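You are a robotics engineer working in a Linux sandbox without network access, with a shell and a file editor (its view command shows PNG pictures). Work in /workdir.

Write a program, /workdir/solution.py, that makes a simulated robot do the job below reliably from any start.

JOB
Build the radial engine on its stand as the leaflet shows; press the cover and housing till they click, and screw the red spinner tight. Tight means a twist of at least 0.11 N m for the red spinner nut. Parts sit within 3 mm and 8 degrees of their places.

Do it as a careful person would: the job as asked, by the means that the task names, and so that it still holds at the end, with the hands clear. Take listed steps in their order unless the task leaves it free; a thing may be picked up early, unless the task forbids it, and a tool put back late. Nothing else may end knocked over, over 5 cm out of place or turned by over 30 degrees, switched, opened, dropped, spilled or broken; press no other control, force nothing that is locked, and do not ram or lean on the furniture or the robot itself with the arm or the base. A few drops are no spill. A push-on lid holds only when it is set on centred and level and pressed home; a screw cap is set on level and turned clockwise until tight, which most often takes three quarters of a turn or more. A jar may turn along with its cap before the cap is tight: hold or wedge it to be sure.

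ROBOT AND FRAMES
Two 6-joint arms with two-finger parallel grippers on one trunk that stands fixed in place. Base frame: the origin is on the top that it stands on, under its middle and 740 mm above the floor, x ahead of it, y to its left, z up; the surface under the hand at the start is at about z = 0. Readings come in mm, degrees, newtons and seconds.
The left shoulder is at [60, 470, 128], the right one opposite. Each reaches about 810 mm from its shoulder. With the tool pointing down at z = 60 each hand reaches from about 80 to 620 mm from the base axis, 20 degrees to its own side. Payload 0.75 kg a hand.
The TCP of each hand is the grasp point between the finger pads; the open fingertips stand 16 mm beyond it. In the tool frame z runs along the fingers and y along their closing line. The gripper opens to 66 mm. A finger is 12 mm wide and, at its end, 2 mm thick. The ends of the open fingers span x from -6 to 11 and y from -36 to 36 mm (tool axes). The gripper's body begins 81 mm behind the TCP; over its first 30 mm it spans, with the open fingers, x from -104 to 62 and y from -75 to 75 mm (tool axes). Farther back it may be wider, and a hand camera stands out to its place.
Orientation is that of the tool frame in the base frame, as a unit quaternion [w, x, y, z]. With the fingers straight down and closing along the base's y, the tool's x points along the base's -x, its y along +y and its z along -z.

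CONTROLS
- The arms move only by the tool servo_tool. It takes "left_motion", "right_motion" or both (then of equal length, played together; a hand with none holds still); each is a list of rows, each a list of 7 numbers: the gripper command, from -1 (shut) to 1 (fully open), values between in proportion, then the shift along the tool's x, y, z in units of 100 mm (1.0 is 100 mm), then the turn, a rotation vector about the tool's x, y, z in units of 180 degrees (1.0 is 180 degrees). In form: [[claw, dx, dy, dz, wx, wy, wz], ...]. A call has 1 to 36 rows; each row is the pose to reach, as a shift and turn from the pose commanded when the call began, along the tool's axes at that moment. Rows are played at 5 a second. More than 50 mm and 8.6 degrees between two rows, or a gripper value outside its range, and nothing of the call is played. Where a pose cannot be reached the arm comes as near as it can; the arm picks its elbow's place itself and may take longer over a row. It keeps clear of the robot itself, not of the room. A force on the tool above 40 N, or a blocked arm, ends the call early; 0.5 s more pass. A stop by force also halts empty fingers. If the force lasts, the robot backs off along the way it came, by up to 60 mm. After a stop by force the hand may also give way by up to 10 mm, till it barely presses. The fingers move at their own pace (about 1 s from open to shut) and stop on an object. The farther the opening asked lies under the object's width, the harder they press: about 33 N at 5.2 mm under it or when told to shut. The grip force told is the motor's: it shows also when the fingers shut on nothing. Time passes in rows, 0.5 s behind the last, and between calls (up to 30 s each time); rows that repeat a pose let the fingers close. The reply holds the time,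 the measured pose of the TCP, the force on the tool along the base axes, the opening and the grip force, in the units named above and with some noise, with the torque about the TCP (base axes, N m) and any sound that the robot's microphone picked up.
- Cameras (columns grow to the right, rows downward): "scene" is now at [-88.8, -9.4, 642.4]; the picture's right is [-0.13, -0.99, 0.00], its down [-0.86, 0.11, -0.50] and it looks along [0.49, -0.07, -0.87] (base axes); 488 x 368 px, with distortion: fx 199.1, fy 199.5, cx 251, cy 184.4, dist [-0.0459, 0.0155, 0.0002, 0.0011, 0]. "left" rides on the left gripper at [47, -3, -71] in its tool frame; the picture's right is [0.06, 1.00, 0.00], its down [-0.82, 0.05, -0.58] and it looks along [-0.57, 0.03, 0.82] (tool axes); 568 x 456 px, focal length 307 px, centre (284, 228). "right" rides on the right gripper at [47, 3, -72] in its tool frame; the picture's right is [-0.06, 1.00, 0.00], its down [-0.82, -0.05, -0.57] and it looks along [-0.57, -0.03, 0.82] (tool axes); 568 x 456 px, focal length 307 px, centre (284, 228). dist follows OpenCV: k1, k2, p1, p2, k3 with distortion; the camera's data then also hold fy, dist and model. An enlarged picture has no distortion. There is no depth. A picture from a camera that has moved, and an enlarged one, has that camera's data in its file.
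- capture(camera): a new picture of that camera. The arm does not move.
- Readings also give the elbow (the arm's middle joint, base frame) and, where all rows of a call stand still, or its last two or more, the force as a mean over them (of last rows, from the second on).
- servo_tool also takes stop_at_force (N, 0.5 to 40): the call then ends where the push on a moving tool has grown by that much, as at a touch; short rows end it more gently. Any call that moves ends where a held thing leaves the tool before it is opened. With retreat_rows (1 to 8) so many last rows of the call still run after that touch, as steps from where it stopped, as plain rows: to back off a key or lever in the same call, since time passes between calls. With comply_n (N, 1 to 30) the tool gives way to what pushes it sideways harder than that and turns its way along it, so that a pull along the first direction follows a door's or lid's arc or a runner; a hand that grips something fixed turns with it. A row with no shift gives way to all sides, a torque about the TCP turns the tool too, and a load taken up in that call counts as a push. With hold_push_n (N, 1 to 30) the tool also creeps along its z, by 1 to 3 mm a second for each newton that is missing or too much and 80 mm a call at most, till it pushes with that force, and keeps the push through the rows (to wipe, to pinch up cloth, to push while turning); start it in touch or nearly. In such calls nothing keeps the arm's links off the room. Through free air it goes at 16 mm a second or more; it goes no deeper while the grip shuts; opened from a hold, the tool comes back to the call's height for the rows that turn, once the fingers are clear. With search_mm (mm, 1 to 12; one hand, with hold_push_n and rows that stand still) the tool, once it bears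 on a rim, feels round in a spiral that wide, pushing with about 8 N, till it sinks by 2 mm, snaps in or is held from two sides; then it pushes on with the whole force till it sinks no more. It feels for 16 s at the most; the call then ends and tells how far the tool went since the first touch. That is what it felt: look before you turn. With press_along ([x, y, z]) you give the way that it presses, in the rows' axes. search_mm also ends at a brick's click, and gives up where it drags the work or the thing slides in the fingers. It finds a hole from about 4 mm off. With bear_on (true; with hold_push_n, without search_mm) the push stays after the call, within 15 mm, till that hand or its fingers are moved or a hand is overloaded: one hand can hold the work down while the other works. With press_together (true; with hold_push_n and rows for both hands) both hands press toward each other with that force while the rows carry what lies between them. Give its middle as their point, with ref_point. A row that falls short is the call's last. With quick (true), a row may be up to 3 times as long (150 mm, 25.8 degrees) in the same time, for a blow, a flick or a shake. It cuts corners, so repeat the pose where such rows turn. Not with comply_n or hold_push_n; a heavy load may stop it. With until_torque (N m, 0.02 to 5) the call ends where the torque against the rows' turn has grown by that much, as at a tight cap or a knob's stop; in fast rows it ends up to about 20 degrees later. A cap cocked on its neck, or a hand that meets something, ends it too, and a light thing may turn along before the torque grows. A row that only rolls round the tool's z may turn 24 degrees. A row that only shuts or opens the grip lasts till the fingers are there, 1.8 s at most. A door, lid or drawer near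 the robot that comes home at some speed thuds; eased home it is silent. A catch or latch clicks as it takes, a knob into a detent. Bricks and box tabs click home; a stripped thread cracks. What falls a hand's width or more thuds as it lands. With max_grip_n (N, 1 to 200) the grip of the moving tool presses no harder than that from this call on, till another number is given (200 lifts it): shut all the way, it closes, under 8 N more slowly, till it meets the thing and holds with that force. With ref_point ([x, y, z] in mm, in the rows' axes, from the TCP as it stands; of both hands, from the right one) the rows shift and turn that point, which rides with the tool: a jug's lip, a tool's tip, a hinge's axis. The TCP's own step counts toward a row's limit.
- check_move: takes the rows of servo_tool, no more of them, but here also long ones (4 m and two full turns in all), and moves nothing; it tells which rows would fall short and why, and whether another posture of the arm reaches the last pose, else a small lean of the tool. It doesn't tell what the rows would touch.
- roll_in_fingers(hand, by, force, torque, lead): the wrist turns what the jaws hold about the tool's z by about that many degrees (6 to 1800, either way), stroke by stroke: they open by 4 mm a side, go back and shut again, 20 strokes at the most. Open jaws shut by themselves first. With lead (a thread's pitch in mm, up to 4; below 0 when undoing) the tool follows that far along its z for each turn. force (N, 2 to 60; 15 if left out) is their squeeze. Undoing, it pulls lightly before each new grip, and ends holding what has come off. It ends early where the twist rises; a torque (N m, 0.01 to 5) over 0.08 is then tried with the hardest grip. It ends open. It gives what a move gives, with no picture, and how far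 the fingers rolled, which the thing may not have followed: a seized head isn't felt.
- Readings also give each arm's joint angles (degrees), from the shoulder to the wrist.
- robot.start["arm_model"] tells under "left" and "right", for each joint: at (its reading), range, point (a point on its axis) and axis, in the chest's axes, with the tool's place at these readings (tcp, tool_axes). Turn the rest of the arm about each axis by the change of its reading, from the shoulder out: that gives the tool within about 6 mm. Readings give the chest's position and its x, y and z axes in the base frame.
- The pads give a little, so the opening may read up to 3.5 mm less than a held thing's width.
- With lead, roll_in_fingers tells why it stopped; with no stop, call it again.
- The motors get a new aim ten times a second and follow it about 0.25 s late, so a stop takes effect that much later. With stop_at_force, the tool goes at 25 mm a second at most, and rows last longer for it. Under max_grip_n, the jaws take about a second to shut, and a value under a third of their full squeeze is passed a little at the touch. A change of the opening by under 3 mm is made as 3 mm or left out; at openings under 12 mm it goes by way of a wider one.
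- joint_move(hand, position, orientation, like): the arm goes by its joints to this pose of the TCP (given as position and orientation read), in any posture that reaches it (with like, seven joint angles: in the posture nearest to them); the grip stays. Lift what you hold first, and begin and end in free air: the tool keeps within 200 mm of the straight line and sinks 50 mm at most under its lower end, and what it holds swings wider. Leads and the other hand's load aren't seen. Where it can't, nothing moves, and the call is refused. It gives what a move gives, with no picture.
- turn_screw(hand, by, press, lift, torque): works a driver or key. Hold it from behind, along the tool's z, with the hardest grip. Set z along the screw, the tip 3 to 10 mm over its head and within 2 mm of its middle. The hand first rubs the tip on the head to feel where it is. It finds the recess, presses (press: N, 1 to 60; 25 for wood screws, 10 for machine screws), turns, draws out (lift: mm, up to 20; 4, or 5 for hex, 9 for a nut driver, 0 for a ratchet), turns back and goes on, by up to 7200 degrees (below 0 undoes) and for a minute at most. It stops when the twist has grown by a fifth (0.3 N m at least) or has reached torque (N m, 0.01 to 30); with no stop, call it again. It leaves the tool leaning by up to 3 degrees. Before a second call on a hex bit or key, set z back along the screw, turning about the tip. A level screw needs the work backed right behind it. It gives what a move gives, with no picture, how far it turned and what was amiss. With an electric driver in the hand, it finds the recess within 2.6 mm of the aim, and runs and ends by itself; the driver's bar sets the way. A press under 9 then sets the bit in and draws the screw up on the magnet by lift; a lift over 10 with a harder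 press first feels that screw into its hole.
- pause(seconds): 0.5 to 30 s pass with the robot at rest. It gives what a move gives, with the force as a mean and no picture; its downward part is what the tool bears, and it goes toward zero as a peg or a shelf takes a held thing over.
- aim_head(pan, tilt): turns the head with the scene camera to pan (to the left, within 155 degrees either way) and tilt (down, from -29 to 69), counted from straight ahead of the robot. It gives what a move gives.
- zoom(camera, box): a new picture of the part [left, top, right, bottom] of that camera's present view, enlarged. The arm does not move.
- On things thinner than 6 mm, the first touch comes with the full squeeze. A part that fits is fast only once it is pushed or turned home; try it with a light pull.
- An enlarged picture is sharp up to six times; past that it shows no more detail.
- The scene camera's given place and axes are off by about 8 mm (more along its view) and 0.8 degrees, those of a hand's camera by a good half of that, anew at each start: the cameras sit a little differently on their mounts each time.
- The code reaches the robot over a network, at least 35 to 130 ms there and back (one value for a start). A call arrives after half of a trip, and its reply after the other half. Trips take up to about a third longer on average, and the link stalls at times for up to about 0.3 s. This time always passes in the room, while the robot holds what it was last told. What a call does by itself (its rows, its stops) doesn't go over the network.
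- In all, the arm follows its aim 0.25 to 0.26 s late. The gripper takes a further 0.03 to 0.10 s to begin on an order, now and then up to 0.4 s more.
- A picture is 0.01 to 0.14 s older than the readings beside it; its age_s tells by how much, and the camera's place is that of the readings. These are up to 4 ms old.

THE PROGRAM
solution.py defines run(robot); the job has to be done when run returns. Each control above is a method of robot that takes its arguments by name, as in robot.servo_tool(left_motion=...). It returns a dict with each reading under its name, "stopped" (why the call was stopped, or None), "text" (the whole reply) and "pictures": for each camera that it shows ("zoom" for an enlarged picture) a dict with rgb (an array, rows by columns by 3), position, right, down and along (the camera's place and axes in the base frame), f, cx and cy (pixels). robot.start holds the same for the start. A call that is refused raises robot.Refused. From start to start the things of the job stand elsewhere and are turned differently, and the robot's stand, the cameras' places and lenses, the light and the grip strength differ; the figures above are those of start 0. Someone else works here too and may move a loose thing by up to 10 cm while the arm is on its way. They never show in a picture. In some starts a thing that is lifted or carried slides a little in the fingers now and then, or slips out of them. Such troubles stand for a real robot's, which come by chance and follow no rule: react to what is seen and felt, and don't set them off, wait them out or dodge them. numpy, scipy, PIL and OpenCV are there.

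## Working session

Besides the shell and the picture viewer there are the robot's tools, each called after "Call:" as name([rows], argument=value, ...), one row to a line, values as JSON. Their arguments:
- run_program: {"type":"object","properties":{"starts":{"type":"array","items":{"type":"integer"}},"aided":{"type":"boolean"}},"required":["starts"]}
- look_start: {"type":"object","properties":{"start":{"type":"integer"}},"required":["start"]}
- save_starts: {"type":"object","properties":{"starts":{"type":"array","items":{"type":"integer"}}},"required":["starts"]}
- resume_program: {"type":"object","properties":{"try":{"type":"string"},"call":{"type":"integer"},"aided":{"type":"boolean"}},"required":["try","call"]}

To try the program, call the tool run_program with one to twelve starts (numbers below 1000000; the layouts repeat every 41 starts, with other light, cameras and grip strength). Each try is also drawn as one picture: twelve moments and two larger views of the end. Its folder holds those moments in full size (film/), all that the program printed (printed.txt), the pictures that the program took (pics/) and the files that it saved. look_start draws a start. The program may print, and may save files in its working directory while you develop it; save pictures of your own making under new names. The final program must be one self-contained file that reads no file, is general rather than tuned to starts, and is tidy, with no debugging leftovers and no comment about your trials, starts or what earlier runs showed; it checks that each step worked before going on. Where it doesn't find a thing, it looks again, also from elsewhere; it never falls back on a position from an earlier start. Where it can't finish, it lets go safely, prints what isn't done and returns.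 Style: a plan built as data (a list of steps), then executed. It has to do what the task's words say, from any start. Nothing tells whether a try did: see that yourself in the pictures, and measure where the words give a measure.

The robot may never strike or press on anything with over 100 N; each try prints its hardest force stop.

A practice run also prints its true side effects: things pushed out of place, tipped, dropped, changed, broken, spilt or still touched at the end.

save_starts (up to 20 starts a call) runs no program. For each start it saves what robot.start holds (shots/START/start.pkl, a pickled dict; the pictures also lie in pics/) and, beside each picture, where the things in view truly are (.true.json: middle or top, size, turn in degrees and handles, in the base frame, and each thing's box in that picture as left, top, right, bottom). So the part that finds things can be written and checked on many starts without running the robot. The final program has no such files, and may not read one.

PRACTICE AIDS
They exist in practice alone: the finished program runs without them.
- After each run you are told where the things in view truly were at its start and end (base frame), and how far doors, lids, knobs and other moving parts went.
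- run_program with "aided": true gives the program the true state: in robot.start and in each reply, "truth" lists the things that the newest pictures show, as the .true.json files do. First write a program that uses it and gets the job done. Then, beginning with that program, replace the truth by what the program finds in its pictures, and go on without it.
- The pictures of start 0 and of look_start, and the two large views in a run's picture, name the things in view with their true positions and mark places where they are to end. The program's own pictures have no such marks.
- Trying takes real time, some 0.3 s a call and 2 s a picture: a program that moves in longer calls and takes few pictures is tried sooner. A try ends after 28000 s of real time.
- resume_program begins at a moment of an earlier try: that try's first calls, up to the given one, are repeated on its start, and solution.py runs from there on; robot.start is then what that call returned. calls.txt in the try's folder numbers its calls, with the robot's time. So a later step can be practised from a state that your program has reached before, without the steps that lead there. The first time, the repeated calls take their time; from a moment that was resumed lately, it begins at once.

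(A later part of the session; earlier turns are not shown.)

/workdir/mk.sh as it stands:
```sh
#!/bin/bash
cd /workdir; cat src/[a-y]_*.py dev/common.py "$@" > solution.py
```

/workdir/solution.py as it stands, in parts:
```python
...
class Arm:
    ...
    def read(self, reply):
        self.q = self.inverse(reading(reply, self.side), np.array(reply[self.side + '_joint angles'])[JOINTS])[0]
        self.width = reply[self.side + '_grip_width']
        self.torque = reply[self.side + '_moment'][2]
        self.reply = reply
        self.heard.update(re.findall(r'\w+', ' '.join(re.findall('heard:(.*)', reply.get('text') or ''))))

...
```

```bash
cd /workdir && sed -n 1,330p src/h_job.py
```

```text
# ---------------------------------------------------------------- the job

AWKWARD = 16    # a cost above which a part is put down somewhere handier first
RING = 89    # how far the stand's ring reaches out; what lies under it is drawn out before it is lifted
TIGHT = .115    # N m that the spinner has to take, in three strokes


class Job:
    """What is known of the bench, and the steps of the work."""

    def __init__(self, robot):
        self.robot = robot
        self.arms = [Arm(robot, side) for side in ('left', 'right')]
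        self.busy = list(self.arms)
        self.stand = self.scene_mount = self.aimed_at = self.chosen = None
        self.tilts = cycle((56, 52, 60))
        self.loose, self.fitted, self.doubted, self.shunned = [], [], [], []
        self.remodel()

    def remodel(self):
        """Puts the model of the engine together; parts that can turn or rise only hide things."""
        self.engine = STAND
        for part in self.fitted:
            shape = part.kind.plain.at(part.pose)
            self.engine += shape if part.kind in (CYLINDER, COVER, HOUSING) else shape.blind()
        self.engine_points = self.engine.points()

    def on_engine(self, kind):
        return [part for part in self.fitted if part.kind is kind]

    def free_seats(self, kind):
        return [seat for seat in kind.seats if all(apart(seat, part.pose) > 5 for part in self.on_engine(kind))]

    def missing(self, kind):
        return len(kind.seats) - sum(part.kind is kind for part in self.loose + self.fitted)

    def catches(self):
        return sum(part.kind.proud > 0 for part in self.fitted)

    def latched(self):
        return sum(arm.heard['snap'] + arm.heard['click'] - arm.heard['pop'] for arm in self.arms)

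    # ------------------------------------------------------------ getting about

    def travel(self, arm, T):
        """Goes to a pose, high enough on the way for the hand and its load to clear everything."""
        self.park(but=arm)
        self.busy = [arm]
        goal, miss = arm.joints_for(T)
        if miss > 14:
            raise Trouble(f'the {arm.side} arm does not reach there')
        postures = np.linspace(arm.q, goal, 16)
        path = arm.tips(postures)
        reach, drop = (arm.load.kind.radius, arm.load.kind.hold[2] + 3) if arm.load else (0, 0)
        need = np.full(len(path), 95.)
        if self.stand is not None:
            points = apply(self.stand, self.engine_points)
            distance = np.linalg.norm(points[:, :2] - path[:, None, :2, 3], axis=2)
            above = np.select([distance < 55 + reach, distance < 160], [28, -20], -999)
            need = np.maximum(need, (points[:, 2] + above).max(1))
        need = np.max([need, np.r_[need[1:], 0], np.r_[0, need[:-1]]], 0) + drop
        path[:, 2, 3] = np.maximum(path[:, 2, 3], need)
        if not arm.follow([*arm.joints_for(path, postures)[0], postures[-1]]):
            raise Trouble(f'the {arm.side} arm stopped on its way')

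    def park(self, but=None):
        for arm in [arm for arm in self.busy if arm is not but]:
            self.busy = [arm]
            arm.relax()
            self.travel(arm, shift(260, 600 * arm.sign, 260) @ turn('z', 180 + 30 * arm.sign) @ DOWN)
            self.busy = []

    def home_in(self, arm, T, tolerance=1.5):
        """Repeats the stroke to a pose, and corrects it, until it ends close enough."""
        for count in range(1, 6):
            arm.trim += arm.stroke(arm.joints_for(T, arm.q)[0]) * max(1 / count, .5)
            arm.trim = np.clip(arm.trim, SAG - 2, SAG + 2)
            if apart(arm.tips(), T) < tolerance:
                break

    # ------------------------------------------------------------ looking

    def collect(self, picture, cover):
        """Adds the loose parts in a picture to those that are known."""
        cover += ((self.engine + LEAFLET).at(self.stand) + TRUNK).at(inv(picture.camera))
        for light, kind in product(LIGHTS, KINDS):
            if self.missing(kind) > 0:
                known = sum((part.seen_from(picture.camera) for part in self.loose), cover)
                self.loose += find_parts(picture, kind, light, known)[:self.missing(kind)]

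    def survey(self):
        """Looks over the bench with the scene camera. The stand, level on the board, shows how that camera sits."""
        self.park()
        picture = panorama(self.robot, next(self.tilts))
        if self.stand is None:
            seen = find_stand(picture)
            self.stand = levelled(picture.camera @ seen, 0)
            self.scene_mount = inv(picture.camera) @ self.stand @ inv(seen)
        picture.camera = picture.camera @ self.scene_mount
        rough = picture.sweep(self.engine, inv(picture.camera) @ levelled(self.stand, 0), range(-21, 22, 3), 110, blur=5)[1]
        share, seen = match([picture], self.engine, rough, (2, 2, 5, 1, 1, 2), (20, 20, 20, 2, 2, 9))
        if share > FAIR:
            self.stand = levelled(picture.camera @ seen, 0)
        self.loose = []
        self.collect(picture, sum((part.seen_from(picture.camera) for part in self.doubted[-1:]), NOTHING))

    def hunt(self):
        """Looks with the hand cameras for parts that are still missing."""
        if not all(arm.sightings for arm in self.arms):
            return
        spots = [(x, side * y, 0) for x, y in ((120, 60), (-90, 110), (100, 330), (-140, 330)) for side in (1, -1)]
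        for spot in [part.middle() for part in self.doubted[-1:]] + list(apply(self.stand, spots)):
            if all(self.missing(kind) <= 0 for kind in KINDS):
                break
            arm = self.arms[int(spot[1] < self.stand[1, 3])]
            self.travel(arm, arm.viewpoint(spot, 250))
            picture = arm.look()[0]
            picture.camera = arm.camera()
            self.collect(picture, arm.own_fingers())
        self.doubted = []

    def calibrate(self, side):
        """Finds out how the hand's camera sits, and how the readings are off, from several views of the stand."""
        arm = next(arm for arm in self.arms if arm.side == side)
        self.travel(arm, shift(270, 250 * arm.sign, 170) @ turn('z', 180 - 45 * arm.sign) @ DOWN)
        pictures, shape, given = arm.look((apply(arm.tips(), [0, 0, -5]), 32)), fingers(arm.width), inv(arm.mount)
        seen = pictures[0].search(shape, given, (6, 4, 6, .4, .4, .4), blurs=(13, 13, 9, 9, 5, 5, 3, 3))[1]
        arm.rough_mount = arm.mount = inv(refine(pictures, shape, seen, (6, 6, 6, .4, .4, .4), prior=given)[1])
        arm.sightings = []
        for distance, way, slant in ((230, 0, 10), (220, -80, 0), (200, -140, 0), (200, 0, 30), (190, 40, 10), (220, 100, 0)):
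            self.travel(arm, arm.viewpoint(apply(self.stand, [0, 0, 55]), distance, way * arm.sign, slant))
            pictures, cover = arm.look(), arm.own_fingers()
            seen = pictures[0].slide(STAND, inv(arm.camera()) @ self.stand, 70, cover, 5)[1]
            share, seen = match(pictures, STAND, seen, (3, 3, 6, 3, 3, 4), (20, 20, 20, 9, 9, 9), cover)
            if share > FAIR:
                arm.calibrate(seen, self.stand)
        if len(arm.sightings) < 4:
            raise Trouble(f'the {side} hand does not see the stand')

    def sight(self, arm, pictures, kind, T, spread, enough=FAIR):
        """Where a part is that is thought to be near T, or None."""
        cover = arm.own_fingers() + self.engine.at(inv(arm.camera()) @ self.stand)
        give = 9, 9, 9, 5, 5, 9
        share, seen = match(pictures, kind.shape, inv(arm.camera()) @ T, spread, give, cover)
        if kind is GEAR and share > POOR:
            share, seen = find_lean(pictures, kind.shape, seen, kind.height, give, cover)
        return arm.camera() @ seen if share > enough else None

    def locate(self, arm, part):
        """Takes a close look at a loose part."""
        kind = part.kind
        angles = {1: (-7, 0, 7, 173, 180, 187), 2: (-6, -3, 0, 3, 6), 4: range(0, 90, 6)}.get(kind.ways, (-8, 0, 8))
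        for way in (None, 50):
            if way is not None:
                self.travel(arm, arm.viewpoint(part.middle(), 160, way))
            pictures, world = arm.look((part.middle(), min(kind.radius, 50) + 20)), inv(arm.camera())
            poses = [part.pose @ turn('z', a) for a in angles] + part.toppled()
            rough = max((pictures[0].slide(kind.shape, world @ T, 42, arm.own_fingers()) for T in poses), key=first)[1]
            found = self.sight(arm, pictures, kind, arm.camera() @ rough, (2, 2, 3, *kind.rock, 7))
            if found is not None:
                part.pose = found
                return
        self.doubted.append(part)
        raise Trouble(f'the {kind.name} is not where it was')

    def see_load(self, arm, pictures):
        """Brings the pose of the part in the fingers up to date."""
        kind = arm.load.kind
        if not arm.holding():
            raise Trouble(f'the {kind.name} is not in the fingers')
        found = self.sight(arm, pictures, kind, arm.carried(), (2, 1.5, 2, 3, 5, 4), POOR)
        if found is None:
            raise Trouble(f'the {kind.name} is not held properly')
        arm.load.pose = inv(arm.tips()) @ found

    def see_engine(self, arm, pictures, *others):
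        """Brings the pose of the stand up to date, as this arm sees it; other parts may be in the way."""
        cover = arm.own_fingers() + sum((part.seen_from(arm.camera()) for part in others), NOTHING)
        given, spread, give = inv(arm.camera()) @ levelled(self.stand, 0), (2, 2, 2, .7, .7, 1), (5, 5, 3, .5, .5, 3)
        share, seen = match(pictures, self.engine, given, spread, give, cover, tries=3)
        if share < FAIR:
            given = inv(arm.camera()) @ levelled(arm.camera() @ pictures[0].sweep(
                self.engine, given, range(-12, 13, 3), 70, cover, 5)[1], 0)
            share, seen = max((share, seen), match(pictures, self.engine, given, spread, give, cover), key=first)
        if share < POOR:
            raise Trouble('the stand cannot be made out')
        self.stand = arm.camera() @ seen

    def see_both(self, arm, seat):
        """Looks at the load and at the engine under it. Fitted parts have play, so its mate has the last word."""
        kind = arm.load.kind
        pictures = arm.look((apply(arm.carried(), np.add(kind.key, [0, 0, 4])), 28 if kind.radius < 35 else 60))
        self.see_load(arm, pictures)
        self.see_engine(arm, pictures, Part(kind, arm.carried()))
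        if kind.mate:
            mate, given, give = Shape(self.engine.tris, kind.mate.edges), inv(arm.camera()) @ self.stand, (2, 2, 2, .5, .5, 3)
            cover = arm.own_fingers() + arm.load.seen_from(arm.mount)
            self.stand = arm.camera() @ match(pictures, mate, given, (.6, .6, .6, .4, .4, 1), give, cover, tries=2)[1]

    def see_seat(self, arm, kind, seat):
        """The pose of a part that is in its place or near it, in the stand's frame, or None."""
        pictures = arm.look((apply(self.stand @ seat, kind.middle), min(kind.radius, 50) + 15))
        self.see_engine(arm, pictures, Part(kind, self.stand @ seat))
        found = self.sight(arm, pictures, kind, self.stand @ seat, (1, 1, 2, 2, 2, 3))
        return None if found is None else inv(self.stand) @ found

    def see_propeller(self, arm):
        """By how much the propeller on the engine is turned out of its place."""
        pictures, part = arm.look(), self.on_engine(PROPELLER)[0]
        self.fitted.remove(part)
        self.remodel()
        try:
            self.see_engine(arm, pictures, Part(PROPELLER, self.stand @ part.pose))
            rough = pictures[0].sweep(PROPELLER.shape, inv(arm.camera()) @ self.stand @ part.pose,
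                                      range(0, 180, 2), 3, arm.own_fingers())[1]
            found = self.sight(arm, pictures, PROPELLER, arm.camera() @ rough, (1, 1, 1, 1, 1, 2))
            if found is None:
                raise Trouble('the propeller cannot be made out')
            part.pose = up(part.pose[2, 3]) @ turn('z', heading(inv(self.stand) @ found))
        finally:
            self.fitted.append(part)
            self.remodel()
        return (heading(inv(PROPELLER.seats[0]) @ part.pose) + 90) % 180 - 90

    # ------------------------------------------------------------ choosing

    def obstacles(self, but=None):
        return np.concatenate([apply(self.stand, self.engine_points), apply(self.stand, BACKDROP)]
                              + [part.points() for part in self.loose if part is not but])

    def pick_costs(self, arm, kind, wanted, obstacles, floor=BOARD):
        """How awkward it is to take a part, or to put it down, with the fingertips at these poses."""
        at = kept_above(floor, wanted, kind.width + 12)
        room = np.min([clearance(up(z) @ at, obstacles, kind.width, kind.width + 10) for z in (0, 25)], 0)
        return (arm.strain(at) + arm.strain(up(50) @ at) + np.linalg.norm((at - wanted)[:, :3, 3], axis=1) ** 2 / 4
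                + shortfall(room, 5) + slant_cost(at, 25))

    def seat_costs(self, arm, kind, at, points=None):
        """How awkward it is to fit a part with the fingertips at these poses."""
        points = self.engine_points if points is None else points
        room = clearance(at, apply(self.stand, points), kind.width, kind.width + 3)
        outside = np.linalg.norm((at @ arm.mount - self.stand)[:, :2, 3], axis=1)
        wobble = np.linalg.norm((at @ inv(TIPS) - self.stand)[:, :2, 3], axis=1) * (kind is SPINNER)
        return (arm.strain(at) + arm.strain(up(kind.depth + 18) @ at) / 2 + shortfall(room, 2.5) + 4 * shortfall(room, 0)
                + slant_cost(at, max(*kind.tilts, 1.3)) + np.minimum(outside / 80, 1.3) ** 4 + (wobble / .55) ** 2)

    def costs(self, kind, parts, seats):
        """The costs of picking (by part, arm and grasp) and of fitting (by place, arm and grasp)."""
        picks = [[self.pick_costs(arm, kind, part.grasps(), self.obstacles(but=part), part.underside())
                  for arm in self.arms] for part in parts]
        places = [[self.seat_costs(arm, kind, self.stand @ seat @ kind.grasps).reshape(kind.ways, -1).min(0)
                   for arm in self.arms] for seat in seats]
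        return np.array(picks), np.tile(places, kind.ways)

    def choose(self, kind, parts, seats, kept=None):
        """The part to take next, its place, and the arm and grasp for it."""
        picks, places = self.costs(kind, parts, seats)
        costs = picks[:, None] + np.minimum(places, AWKWARD + np.minimum(places, 50) / 25)
        for a, g in [way for other, way in self.shunned if other is kind]:
            costs[..., a, :] += 1
            costs[..., a, g] += 3
        if kept:
            costs[..., kept[0], kept[1]] -= 2
        best = costs.min((2, 3))
        i, j = min(zip(*linear_sum_assignment(np.minimum(best, 30))), key=lambda pair: best[pair])
        way = np.unravel_index(costs[i, j].argmin(), costs[i, j].shape)
        if picks[i][way] > 100:
            raise Trouble(f'no hand gets at the {kind.name}')
        return parts[i], seats[j], way

    def parking_place(self, arm):
        """A free place on the board where this arm can put its load down, and from where it is easy to fit."""
        kind, obstacles, found = arm.load.kind, self.obstacles(), []
        spins = np.array([turn('z', a) for a in range(0, 360, 20)])
        for x, y in [(x, y) for y in (90, -90, 140, -140, 190, -190, 0, 240, -240, 300, -300) for x in (-130, -70, -10, 50)]:
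            poses = levelled(self.stand, BOARD) @ shift(x, y, 0) @ spins
            costs = self.pick_costs(arm, kind, poses @ inv(arm.load.pose), obstacles)
            for k in np.argsort(costs)[:2 if kind.ways < 4 else 1]:
                gap = cKDTree(obstacles[:, :2]).query(apply(poses[k], kind.points)[:, :2])[0].min()
                if gap > 12 and costs[k] < 50:
                    picks, places = self.costs(kind, [Part(kind, poses[k])], self.free_seats(kind))
                    found.append((costs[k] + 2 * (picks + places).min() + 100 / gap, poses[k]))
            if found and min(found, key=first)[0] < AWKWARD:
                break
        if not found:
            raise Trouble(f'there is no place to put the {kind.name} down')
        return min(found, key=first)[1]

    # ------------------------------------------------------------ handling

    def pick(self, kind):
        """Takes a loose part and lifts it; gives the arm, and the place that it is meant for."""
        parts = [part for part in self.loose if part.kind is kind]
        if not parts:
            raise Trouble(f'no loose {kind.name} is in sight')
        part, seat, way = self.choose(kind, parts, self.free_seats(kind))
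        for _ in range(3):
            arm, grasp, kept = self.arms[way[0]], part.grasps()[way[1]], way
            room = clearance(grasp, self.obstacles(but=part), kind.width, kind.width)
            arm.opening = kind.width + np.clip(2 * room - 8, 8, 18)
            self.travel(arm, up(50) @ grasp)
            self.locate(arm, part)
            way = self.choose(kind, [part], [seat], kept)[2]
            if way == kept and np.abs(untwist(inv(grasp) @ part.grasps()[way[1]])).max() < 9:
                break
        self.chosen = kind, kept
        at = kept_above(part.underside(), part.grasps()[kept[1]], arm.opening)
        self.home_in(arm, up(max(kind.height - kind.hold[2], 12) + 4) @ at)
        if kind is SPINNER:
            self.home_in(arm, at, .8)
        else:
            arm.step(at)
        x, y, z = (inv(arm.tips()) @ at)[:3, 3]
        if max(np.hypot(x, y), z) > 5:
            raise Trouble(f'the fingers do not get round the {kind.name}')
        arm.load = Part(kind, inv(arm.tips()) @ part.pose)
        self.loose.remove(part)
        arm.grip(0)
        x, y, z = apply(inv(self.stand), part.points()).T
        if under := RING - np.hypot(x, y)[z < 35].min(initial=RING):
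            at = shift(*unit((at - self.stand)[:2, 3]) * (under + 8), 2) @ at
            arm.step(at)
        arm.rise(12)
        arm.step(up(55) @ at)
        self.see_load(arm, arm.look((apply(arm.carried(), kind.middle), min(kind.radius, 50) + 8)))
        return arm, seat

    def let_go(self, arm):
        """Opens the fingers a little and draws them up out of the way."""
        arm.relax()
```

```bash
cd /workdir && sed -n 331,600p src/h_job.py; cat src/y_plan.py
```

```text
        arm.grip(max(arm.opening, arm.width + 10))
        arm.load = None
        for _ in range(2):
            arm.rise(22)

    def put_down(self, arm):
        """Sets the load on the board, which rights it if it has turned far in the fingers."""
        held = arm.load.pose
        righting = max(lean(DOWN @ held) - 32, 0) * unit(np.cross(held[:3, 2], [0, 0, -1]))
        arm.load.pose = twist(np.r_[0, 0, 0, righting]) @ held
        place, kind = self.parking_place(arm), arm.load.kind
        at = place @ inv(arm.load.pose)
        self.travel(arm, up(35) @ at)
        self.home_in(arm, up(8) @ at, 2)
        arm.sink(arm.carried()[2, 3] - BOARD + 1.5)
        self.loose.append(Part(kind, levelled(arm.carried(), BOARD)))
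        self.let_go(arm)

    def line_up(self, arm, goal):
        """Stops the fingertips just above a pose, so that sinking brings the load onto the mouth of its place."""
        kind, mouth, aside = arm.load.kind, goal @ arm.load.pose, np.zeros(3)
        for count in range(12):
            missing = arm.stroke(arm.swung(arm.joints_for(shift(*aside) @ goal, arm.q)[0], goal[2, 3] + 4))
            landing = arm.tips(arm.swung(arm.q, goal[2, 3])) @ arm.load.pose
            off = (apply(landing, kind.key) - apply(mouth, kind.key)) * [1, 1, 0]
            if np.linalg.norm(off) < kind.slack * (1 + count / 10):
                break
            if count:
                aside -= .5 * off
            else:
                arm.trim += .7 * missing

    def off_seat(self, arm, seat):
        """How far the load is from its place, sideways and upward."""
        key = arm.load.kind.key
        x, y, z = apply(inv(self.stand @ seat) @ arm.carried(), key) - key
        return np.hypot(x, y), z

    def lies_true(self, arm, seat, aside, tilt):
        """Looks whether the load is in line with its place, within so many mm and degrees."""
        self.see_both(arm, seat)
        return self.off_seat(arm, seat)[0] < aside and lean(inv(self.stand) @ arm.carried()) < tilt

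    def slides_home(self, arm, seat):
        """Follows the load down into its place, if it has slipped in; tells whether it got there."""
        kind = arm.load.kind
        entered, way = kind.depth - min(2.2, .2 * kind.depth), kind.depth - kind.proud
        if self.off_seat(arm, seat)[1] > entered:
            return False
        if not self.lies_true(arm, seat, 2.2, 8) or self.off_seat(arm, seat)[1] > entered + .5:
            return False
        for beyond, left in ((1.5, 0), (3.5, .4), (6, .6)):
            arm.step(up(kind.proud - beyond) @ self.stand @ seat @ inv(arm.load.pose))
            if not self.lies_true(arm, seat, 2.2, 8) or self.off_seat(arm, seat)[1] > kind.proud + .75 * way:
                return False
            if self.off_seat(arm, seat)[1] < kind.proud + max(1.6, left * way):
                return True
        return False

    def takes_thread(self, arm, seat):
        """Turns the spinner onto the stud, if it sits well on it. From then on it is not to be lifted."""
        if not self.lies_true(arm, seat, 1.5, 6):
            return False
        arm.load = None
        arm.roll(arm.room_to_roll(), 10, hold_push_n=6, until_torque=.2)
        return True

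    def insert(self, arm, seat, limit):
        """Lowers the load onto the mouth of its place, again and again, until it goes in."""
        kind = arm.load.kind
        goes_in = self.takes_thread if kind is SPINNER else self.slides_home

        def over_seat(height, aside=(0, 0)):
            if self.seat_costs(arm, kind, (self.stand @ seat @ inv(arm.load.pose))[None])[0] > limit:
                raise Trouble(f'the {kind.name} has turned in the fingers')
            return self.stand @ seat @ shift(*aside, kind.depth + height) @ inv(arm.load.pose)

        for attempt in range(10):
            if kind is SPINNER:
                seats = self.stand @ seat @ kind.turns
                wound = arm.spin * arm.joints_for(seats @ inv(arm.load.pose))[0][:, 5]
                seat = seat @ kind.turns[np.abs(wound + 145).argmin()]
            if attempt == 0 or kind is SPINNER:
                self.travel(arm, over_seat(25))
            self.home_in(arm, over_seat(10))
            self.see_both(arm, seat)
            spiral = turn('z', 137 * attempt)[:2, 0] * .9 * kind.slack * np.sqrt(max(attempt - 1, 0))
            self.line_up(arm, over_seat(0, spiral))
            arm.sink(self.off_seat(arm, seat)[1] - kind.depth + 4)
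            if goes_in(arm, seat):
                return seat
            arm.rise(kind.depth + 6 - self.off_seat(arm, seat)[1])
        raise Trouble(f'the {kind.name} does not find its way in')

    # ------------------------------------------------------------ the steps

    def fit(self, kind, count):
        """Sees to it that so many parts of a kind are in their places."""
        for patience in (1, 1.3, 1.7, 2.2):
            if len(self.on_engine(kind)) >= count:
                return
            arm, seat = self.pick(kind)
            seats = np.array([other @ spin for other in self.free_seats(kind) for spin in kind.turns])
            costs = self.seat_costs(arm, kind, self.stand @ seats @ inv(arm.load.pose))
            costs -= 4 * (np.linalg.norm((seats - seat)[:, :3, 3], axis=1) < 1)
            if costs.min() > patience * AWKWARD:
                self.put_down(arm)
                continue
            self.aimed_at = Part(kind, seats[costs.argmin()])
            seat = self.insert(arm, self.aimed_at.pose, (patience + .6) * AWKWARD)
            self.let_go(arm)
            if not self.check(arm, kind, seat):
                raise Trouble(f'the {kind.name} has not stayed in its place')
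        if len(self.on_engine(kind)) < count:
            raise Trouble(f'the {kind.name} is not in its place')

    def check(self, arm, kind, seat):
        """Tells whether a part is in its place or near it, and notes it as fitted or as loose."""
        self.chosen = None
        for way in (None, 0, 70):
            if way is not None:
                self.travel(arm, arm.viewpoint(apply(self.stand @ seat, kind.middle), 170, way, 10))
            found = self.see_seat(arm, kind, seat)
            if found is None:
                continue
            off, self.aimed_at = inv(seat) @ found, None
            if kind is SPINNER or np.hypot(*off[:2, 3]) < 2.5 and off[2, 3] < kind.proud + 2.8 and lean(off) < 7:
                self.fitted.append(Part(kind, seat))
                self.remodel()
                return True
        if found is not None:
            self.loose.append(Part(kind, self.stand @ found))
        return found is not None

    def reach_round(self, part, grasps, opening):
        """Brings open fingers down round a part of the engine, in the handiest of these ways; gives the arm."""
        others = sum((p.kind.plain.at(p.pose) for p in self.fitted if p is not part), STAND).points()
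        costs = np.array([self.seat_costs(arm, part.kind, self.stand @ part.pose @ grasps, others) for arm in self.arms])
        a, g = np.unravel_index((costs - [[arm in self.busy] for arm in self.arms]).argmin(), costs.shape)
        arm, top = self.arms[a], self.engine_points[:, 2].max()
        arm.opening = opening
        self.travel(arm, levelled(self.stand, top + 30 - (part.pose @ grasps[g])[2, 3]) @ part.pose @ grasps[g])
        self.see_engine(arm, arm.look())
        self.home_in(arm, up(12) @ self.stand @ part.pose @ grasps[g])
        arm.step(self.stand @ part.pose @ grasps[g])
        return arm

    def press(self, kind):
        """Presses on a part with both fingertips, a little harder each time, until every catch so far has clicked."""
        if self.latched() < self.catches():
            arm = self.reach_round(self.on_engine(kind)[0], kind.grasps, kind.width + 12)
            for force in (10, 16, 22, 27, 30, 30):
                arm.push(force)
                if self.latched() >= self.catches():
                    break
            self.let_go(arm)
        if self.latched() < self.catches():
            raise Trouble(f'the {kind.name} has not clicked')

    def regrip(self, arm, height):
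        """Winds the open hand back and takes the spinner anew; gives the friction in the wrist."""
        seat, frictions = self.on_engine(SPINNER)[0].pose, []
        arm.grip(SPINNER.width + 20)
        for part in (3, 2, 1):
            arm.roll(arm.room_to_roll(-1) / part, 22)
            frictions.append(abs(arm.torque))
        at = self.stand @ seat @ up(height) @ SPINNER.grasps[0]
        at = at @ inv(TIPS) @ turn('z', heading(inv(at) @ arm.tips())) @ TIPS
        if apart(arm.tips(), at) > 1.6:
            self.home_in(arm, at)
        arm.grip(0)
        if not arm.holding(SPINNER):
            raise Trouble('the fingers have missed the spinner')
        return frictions

    def spinner_height(self, arm, guess):
        """How far the spinner still is above its place."""
        part = self.on_engine(SPINNER)[0]
        self.fitted.remove(part)
        self.remodel()
        try:
            found = self.see_seat(arm, SPINNER, part.pose @ up(guess))
        finally:
            self.fitted.append(part)
            self.remodel()
        if found is None:
            raise Trouble('the spinner cannot be made out')
        return found[2, 3] - part.pose[2, 3]

    def screw(self):
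        """Runs the spinner down and turns it tight; a push all the while keeps the catches shut."""
        self.press(HOUSING)
        arm = self.reach_round(self.on_engine(SPINNER)[0], up(4) @ SPINNER.grasps, SPINNER.width + 20)
        height, frictions, twists = self.spinner_height(arm, 4), [], []
        for _ in range(8):
            if height < .45:
                break
            frictions += self.regrip(arm, height)
            arm.roll(min(arm.room_to_roll(), height * 290), 12, hold_push_n=5, until_torque=.13)
            arm.relax()
            arm.grip(SPINNER.width + 20)
            height = self.spinner_height(arm, max(height - 1.1, 0))
        for _ in range(4):
            frictions += self.regrip(arm, 1)
            arm.push(9)
            start = arm.tips()[2, 3]
            while arm.room_to_roll() > 25 and arm.tips()[2, 3] > start - 3:
                free = arm.roll(25, 3.2, hold_push_n=9, until_torque=.3)
                twists.append(abs(arm.torque) - np.median(frictions) if free else .3)
                if np.clip(np.array(twists) // TIGHT, 0, 2).sum() >= 3:
                    self.let_go(arm)
                    if self.latched() < self.catches():
                        raise Trouble('a catch has come open')
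                    print(f'The spinner took {sorted(twists)[-2]:.2f} N m.')
                    return
            arm.relax()
        raise Trouble('the spinner does not get tight')

    def square_propeller(self):
        """Turns the propeller back into its place, if it has turned along with the spinner."""
        seat = PROPELLER.seats[0]
        blades = np.array([turn('z', side) @ shift(72, 0, -3) @ turn('z', way) @ turn('y', tilt) @ DOWN
                           for side in (0, 180) for way in (0, 180) for tilt in (-15, 0, 15)])
        for count in range(5):
            self.press(HOUSING)
            arm = (self.busy or self.arms)[0]
            self.travel(arm, arm.viewpoint(apply(self.stand, seat[:3, 3]), 210, 0, 5))
            angle = self.see_propeller(arm)
            if abs(angle) < 3.5 + count / 2:
                return
            if count < 4:
                step = np.clip(angle, -45, 45) + np.sign(angle) * (4 + count / 2)
                arm = self.reach_round(self.on_engine(PROPELLER)[0], blades, 46)
                start = inv(self.stand) @ arm.tips()
                arc = self.stand @ np.array([turn('z', a) @ start for a in np.linspace(0, -step, 6)[1:]])
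                arm.follow(arm.joints_for(arc, np.tile(arm.q, (5, 1)))[0], pace=10)
                arm.grip(26)
                self.let_go(arm)
        raise Trouble('the propeller does not stay in its place')

    # ------------------------------------------------------------ after trouble

    def unload(self):
        """Puts down what is still in the fingers; another grasp is to be tried next time."""
        self.shunned += [self.chosen] if self.chosen else []
        self.chosen = None
        for arm in [arm for arm in self.busy if arm.load and arm.holding()]:
            arm.relax()
            arm.rise(30)
            self.put_down(arm)

    def open_hands(self):
        for arm in self.busy:
            self.let_go(arm)

    def review(self):
        """Looks whether a missing part has been left at the place that it was meant for."""
        if self.aimed_at and self.missing(self.aimed_at.kind) > 0:
            self.check(self.arms[0], self.aimed_at.kind, self.aimed_at.pose)


# ---------------------------------------------------------------- the plan

PLAN = [
    ('find the stand and the parts', Job.survey),
    ('calibrate the right arm', Job.calibrate, 'right'),
    ('calibrate the left arm', Job.calibrate, 'left'),
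    ('look for hidden parts', Job.hunt),
    *[(f'fit cylinder {n}', Job.fit, CYLINDER, n) for n in range(1, 8)],
    ('set the cover on', Job.fit, COVER, 1),
    ('press the cover till it clicks', Job.press, COVER),
    *[(f'fit gear {n}', Job.fit, GEAR, n) for n in range(1, 5)],
    ('set the housing on', Job.fit, HOUSING, 1),
    ('press the housing till it clicks', Job.press, HOUSING),
    ('put the propeller on', Job.fit, PROPELLER, 1),
    ('start the spinner on its thread', Job.fit, SPINNER, 1),
    ('screw the spinner tight', Job.screw),
    ('set the propeller straight', Job.square_propeller),
    ('take the hands away', Job.park),
]
RECOVERY = [Job.unload, Job.open_hands, Job.survey, Job.review, Job.hunt]


def succeeds(job, action, *arguments):
    try:
        action(job, *arguments)
    except (Trouble, ValueError, job.robot.Refused) as trouble:
        print(f'Trouble: {trouble}.')
        return False
    return True


def run(robot):
    job = Job(robot)
    for k, (_, *step) in enumerate(PLAN):
        for _ in range(6):
            if succeeds(job, *step):
                break
            for action in RECOVERY:
                succeeds(job, action)
        else:
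            succeeds(job, Job.park)
            print('Not done:', '; '.join(name for name, *_ in PLAN[k:]))
            return
    print('The engine is built.')
```

```bash
cd /workdir && cat dev/common.py dev/x_yaw.py dev/sumlog.py dev/ed.py; ls dev
```

```text
import pickle,time,os,sys,functools,json,builtins,traceback
np.set_printoptions(precision=2,suppress=True,linewidth=200)
CALLS=[0]; LAST={}; CLOCK=[0.]; QUIET=['detect','verify','find_parts']; LOG=[]
def log(*a):
    if not LOG: LOG.append(open('log.txt','w'))
    builtins.print(f'[{CALLS[0]}]',*a,file=LOG[0],flush=True)
def print(*a):
    log(*a)
    if not str(a[0]).startswith('  '): builtins.print(f'[{CALLS[0]}]',*a)
def draw(pic,shape,T,cover=None,scale=1,col=(0,255,0),im=None,gamma=.7):
    if im is None:
        im=cv2.resize(pic.rgb,None,fx=scale,fy=scale,interpolation=cv2.INTER_CUBIC); im=(255*(im/255.)**gamma).astype(np.uint8)
    if shape is None: return im
    P,D=pic.outline(shape,T,cover,gap=5/scale)
    for u in pic.project(apply(T,P))*scale: cv2.circle(im,(int(u[0]*8-4),int(u[1]*8-4)),4,col,-1,cv2.LINE_AA,3)
    return im
def _name(shape):
    for k in KINDS:
        if shape is k.shape: return k.name
    return 'stand'
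_match=match
def match(pictures,shape,T,spread,give,cover=None,*a,**k):
    share,T1=_match(pictures,shape,T,spread,give,cover,*a,**k)
    who=sys._getframe(1).f_code.co_name
    if who=='sight': who=sys._getframe(2).f_code.co_name
    if who not in QUIET and pictures[0].size[0]<1000:
        log(f'      {who} {_name(shape)} {share:.2f}')
        if LAST.get('pic') is not pictures[0]: LAST.update(pic=pictures[0],ims=[draw(p,None,None) for p in pictures],n=0)
        for p,im in zip(pictures,LAST['ims']): draw(p,shape,T1,cover,1,((0,255,0),(255,0,255),(0,255,255))[LAST['n']%3],im)
        LAST['n']+=1; cv2.imwrite(f'd{CALLS[0]:04d}.jpg',np.hstack([cv2.resize(i,tuple(pictures[0].size)) for i in LAST['ims']])[:,:,::-1],[1,80])
    return share,T1
class Spy:
    def __init__(s,robot): s.r=robot; s.start=robot.start; s.Refused=robot.Refused; s.truth=robot.start.get('truth')
    def __getattr__(s,n):
        def call(**k):
            CALLS[0]+=1
            try: rep=getattr(s.r,n)(**k)
            except s.Refused as e:
                log('REFUSED',n,e); raise
            CLOCK[0]=rep.get('t',CLOCK[0])
            if rep.get('truth') and n=='capture': s.truth=rep['truth']
            odd=[l for l in rep['text'].split('\n') if l and not l.startswith(('left_','right_','chest','head','t:','left joints','right joints'))] if n not in('capture','zoom') else []
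            if odd: log(f'   {n} SAYS',odd)
            return rep
        return call
def trace(cls,name,fmt=None):
    f=getattr(cls,name)
    @functools.wraps(f)
    def g(self,*a,**k):
        r=f(self,*a,**k); fmt(self,a,r); return r
    setattr(cls,name,g)
    for i,st in enumerate(PLAN):
        if st[1] is f: PLAN[i]=(st[0],g,*st[2:])
def _tl(k): return k.tilts+(-62,62)*bool(k.topples)
def force(arm): return np.array(arm.reply[arm.side+'_contact_force'])
trace(Arm,'grip',lambda arm,a,r: log('   grip',a,arm.width))
trace(Arm,'push',lambda arm,a,r: log('   push',a,arm.tips()[:3,3],force(arm)))
trace(Arm,'roll',lambda arm,a,r: log('   roll',a,r,arm.q[5].round(1),arm.torque,arm.tips()[2,3].round(1)))
trace(Arm,'sink',lambda arm,a,r: log('   sink',np.round(a,1),force(arm),'load z',arm.carried()[2,3].round(1) if arm.load else ''))
trace(Job,'home_in',lambda j,a,r: log('   home_in',untwist(inv(a[1])@a[0].tips()),force(a[0])))
trace(Job,'choose',lambda j,a,r: log('  CHOOSE',a[0].name,untwist(r[0].pose),'seat',round(float(heading(r[1]))),j.arms[r[2][0]].side,'grasp',a[0].headings[r[2][1]//len(_tl(a[0]))],_tl(a[0])[r[2][1]%len(_tl(a[0]))]))
trace(Job,'see_load',lambda j,a,r: log('   held',untwist(inv(a[0].load.pose)@DOWN),a[0].width))
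def _rel(j,arm,seat):
    k=arm.load.kind; return untwist(inv(j.stand@seat@shift(*k.key))@arm.carried()@shift(*k.key))
trace(Job,'see_both',lambda j,a,r: log('   both: stand',untwist(j.stand),'rel',_rel(j,*a)))
trace(Job,'line_up',lambda j,a,r: log('   lined up',_rel(j,a[0],inv(j.stand)@a[1]@a[0].load.pose)))
trace(Job,'see_seat',lambda j,a,r: log('   seat',None if r is None else untwist(inv(a[2])@r)))
trace(Job,'see_propeller',lambda j,a,r: log('   propeller',r))
trace(Job,'put_down',lambda j,a,r: print('put down',j.loose[-1].kind.name,untwist(j.loose[-1].pose)))
def _arm(j,s): return j.arms[s=='right']
trace(Job,'calibrate',lambda j,a,r: log('   calibrated',a,_arm(j,a[0]).bias,_arm(j,a[0]).base,untwist(_arm(j,a[0]).mount@inv(_arm(j,a[0]).rough_mount))))
_panorama=panorama
def panorama(robot,*a):
    p=_panorama(robot,*a); cv2.imwrite(f'pan{CALLS[0]:04d}.png',p.rgb[:,:,::-1])
    json.dump(dict(f=p.f,cx=p.centre[0],cy=p.centre[1],position=p.camera[:3,3].tolist(),right=p.camera[:3,0].tolist(),down=p.camera[:3,1].tolist(),along=p.camera[:3,2].tolist(),truth=robot.truth),open(f'pan{CALLS[0]:04d}.json','w'))
    return p
NAMES={'finned cylinder':CYLINDER,'planet gear':GEAR,'crankcase cover':COVER,'blue gear housing':HOUSING,'wooden propeller':PROPELLER,'red spinner nut':SPINNER}
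def true_parts(truth):
    out=[]
    for t in truth:
        if t['name'] in NAMES:
            k=NAMES[t['name']]; out.append(Part(k,shift(*t['centre'])@turn('z',t['yaw'])@up(-t['size'][2]/2)))
    return out
def _found(j,a,r):
    T=true_parts(j.robot.truth or []); off=np.r_[j.stand[:2,3]-[370.3,15.1]]
    log('   found',{k.name:j.missing(k) for k in KINDS if j.missing(k)} or 'all','stand',untwist(j.stand))
    if j.fitted or len(j.loose)<15:
        for p in j.loose: log('      ',p.kind.name,untwist(p.pose).round(0))
        for t in j.robot.truth or []:
            if t['name'] in NAMES and (t['centre'][2]<40 or t['tilt']>5): log('       true',t['name'],t['centre'],t['size'],t['yaw'],'tilt',t['tilt'])
trace(Job,'collect',_found)
def _flat(p): return p and (p.kind.name,p.pose)
def _part(x): return x and Part({k.name:k for k in KINDS}[x[0]],x[1])
def save(job,step):
    st={k:v for k,v in job.__dict__.items() if k not in('robot','arms','busy','loose','fitted','engine','engine_points','doubted','aimed_at','tilts','chosen','shunned')}
    arms=[{**{k:v for k,v in a.__dict__.items() if k not in('robot','reply')},'load':_flat(a.load)} for a in job.arms]
    pickle.dump((st,arms,[a.side for a in job.busy],[_flat(p) for p in job.loose],[_flat(p) for p in job.fitted],CALLS[0],step),open(f's_{CALLS[0]}.pkl','wb'))
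def load(robot,path):
    st,arms,busy,loose,fitted,CALLS[0],step=pickle.load(open(path,'rb')); job=Job.__new__(Job); job.__dict__.update(st); job.robot=robot; job.arms=[]
    for d in arms:
        a=Arm.__new__(Arm); a.__dict__.update(d); a.robot=robot; a.reply=robot.start; a.load=_part(a.load); job.arms.append(a)
    job.busy=[_arm(job,s) for s in busy]; job.loose=[_part(x) for x in loose]; job.fitted=[_part(x) for x in fitted]
    job.doubted=[]; job.shunned=[]; job.aimed_at=job.chosen=None; job.tilts=cycle((56,52,60)); job.remodel(); return job,step
_succeeds=succeeds; T0=time.time(); RESUME=None; STOP=None
class Halt(Exception): pass
def succeeds(job,action,*a):
    name=next((st[0] for st in PLAN if st[1] is action and tuple(st[2:])==a),action.__name__)
    if name==STOP: raise Halt
    save(job,name); log('STEP',name,'t',CLOCK[0],'real',round(time.time()-T0))
    r=_succeeds(job,action,*a)
    if not r: print('failed:',name)
    return r
_run=run; _Job=Job
def run(robot):
    robot=Spy(robot)
    if RESUME:
        job,step=load(robot,RESUME); names=[st[0] for st in PLAN]
        if step in names: del PLAN[:names.index(step)]
        _Job.__init__=lambda s,r: s.__dict__.update(job.__dict__)
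    try: _run(robot)
    except Halt: pass
    except Exception: log(traceback.format_exc()); raise
    print('end t',CLOCK[0],'real',round(time.time()-T0))
def _yaws(robot):
    t=robot.capture(camera='left').get('truth') or []
    d={x['name'].split()[-1]:(x['yaw'],x['centre'][2]) for x in t if any(w in x['name'] for w in('spinner','housing','propeller','cover'))}
    rel=(d['nut'][0]-d['housing'][0])%360 if 'nut' in d and 'housing' in d else None
    log('      YAWS',d,'nut-housing',rel)
_roll=Arm.roll
def roll(arm,angle,pace,**k):
    r=_roll(arm,angle,pace,**k)
    if angle>0: _yaws(arm.robot)
    return r
Arm.roll=roll
trace(Job,'see_propeller',lambda j,a,r: _yaws(j.robot))
import sys,re
for d in sys.argv[1:]:
    L=open(f'/workdir/runs/{d}/log.txt').read().split('\n'); out=[]; low={}
    for l in L:
        m=re.match(r'\[(\d+)\] STEP (.*) t ',l)
        if m: out.append([m[2],int(m[1]),0,'']); continue
        if 'lined up' in l: out[-1][2]+=1
        if 'CHOOSE' in l: out[-1][3]=re.search(r'(left|right) grasp \d+ (-?\d+)',l); out[-1][3]=out[-1][3][1][0]+out[-1][3][2]
        m=re.match(r'\[(\d+)\] +(\w+) (\w+) (0\.\d+)$',l)
        if m: low.setdefault(m[2]+' '+m[3],[]).append((float(m[4]),int(m[1])))
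    print(d,' '.join(f"{''.join(w[:3] for w in o[0].split() if w not in('fit','the','on','set','put','its','till','it','and'))[:7]}:{o[3]}x{o[2]}" for o in out if o[2]))
    print('   low:',', '.join(f'{k} {min(v)[0]}@{min(v)[1]}' for k,v in low.items() if min(v)[0]<.58))
    says=[re.sub(r'\s+',' ',l)[:150] for l in L if 'SAYS' in l and 'snap' not in l and 'pressed' not in l]
    print('   says:',len(says),*says[:4],sep='\n      ')
def sub(path, *pairs):
    path='/workdir/'+path; s=open(path).read()
    for a,b in zip(pairs[::2],pairs[1::2]):
        assert s.count(a)==1,(path,a,s.count(a))
        s=s.replace(a,b)
    open(path,'w').write(s)
def between(path,a,b,new):
    path='/workdir/'+path; s=open(path).read(); assert s.count(a)==1,(a,s.count(a)); i=s.index(a); j=s.index(b,i+1) if b else len(s)
    open(path,'w').write(s[:i]+new+s[j:])
aid.py
an5.py
an5b.py
an5c.py
an5d.py
an5e.py
an8.py
an8b.py
an8c.py
an9.py
b1.py
b2.py
b2s.py
b3.py
b3s.py
base.py
bench.py
bundle.py
cal003.py
cams003.pkl
common.py
cyl.pkl
cyl.py
cyl2.pkl
d1.py
d2.py
d3.py
d4.py
e1.py
e2.py
e3.py
e4.py
e5.py
ed.py
fit2.py
fit3.py
fit_cyl.py
fit_cyl2.py
fit_fing.py
fit_more.py
fit_rest.py
fit_stand.py
fix_true.py
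geo.py
gridcal.py
held.py
lib.py
locs.pkl
locs.py
locs2.py
locs3.py
mates.pkl
mates.py
mates2.py
mates3.py
mates4.py
mates5.py
mates_r.pkl
mont.py
old_e_arm.py
pops.py
r1.py
r2.py
room.py
seats.pkl
seats.py
slides.py
src_v1
stand.pkl
stop1.py
sumlog.py
t1.py
t2.py
t3.py
t4.py
t5.py
t_mount.py
tight.py
v1.py
v2.py
vis.py
x1.py
x10.py
x11.py
x12.py
x2.py
x3.py
x4.py
x5.py
x6.py
x7.py
x8.py
x9.py
x_fall.py
x_hunt.py
x_lift.py
x_ramp.py
x_res.py
x_yaw.py
```

```bash
cd /workdir && ./mk.sh dev/x_yaw.py && python3 -c "import ast;ast.parse(open('solution.py').read())" && ls runs | sed 's/.*_start//' | sort -n | uniq | tr '\n' ' '; df -h /workdir | tail -1
```

```text
0 1 2 4 5 10 13 14 15 16 17 18 19 41 42 44 45 46 47 48 49 50 51 52 53 83 86 87 88 89 91 92 93 94 95 96 123 124 125 126 127 131 132 137 138 139 140 142 166 167 169 170 171 174 175 176 177 182 205 206 207 208 209 210 211 212 213 214 215 216 217 218 219 220 221 222 223 224 246 247 248 249 250 251 252 253 254 256 257 258 /dev/vda        252G   12G   70G  15% /
```

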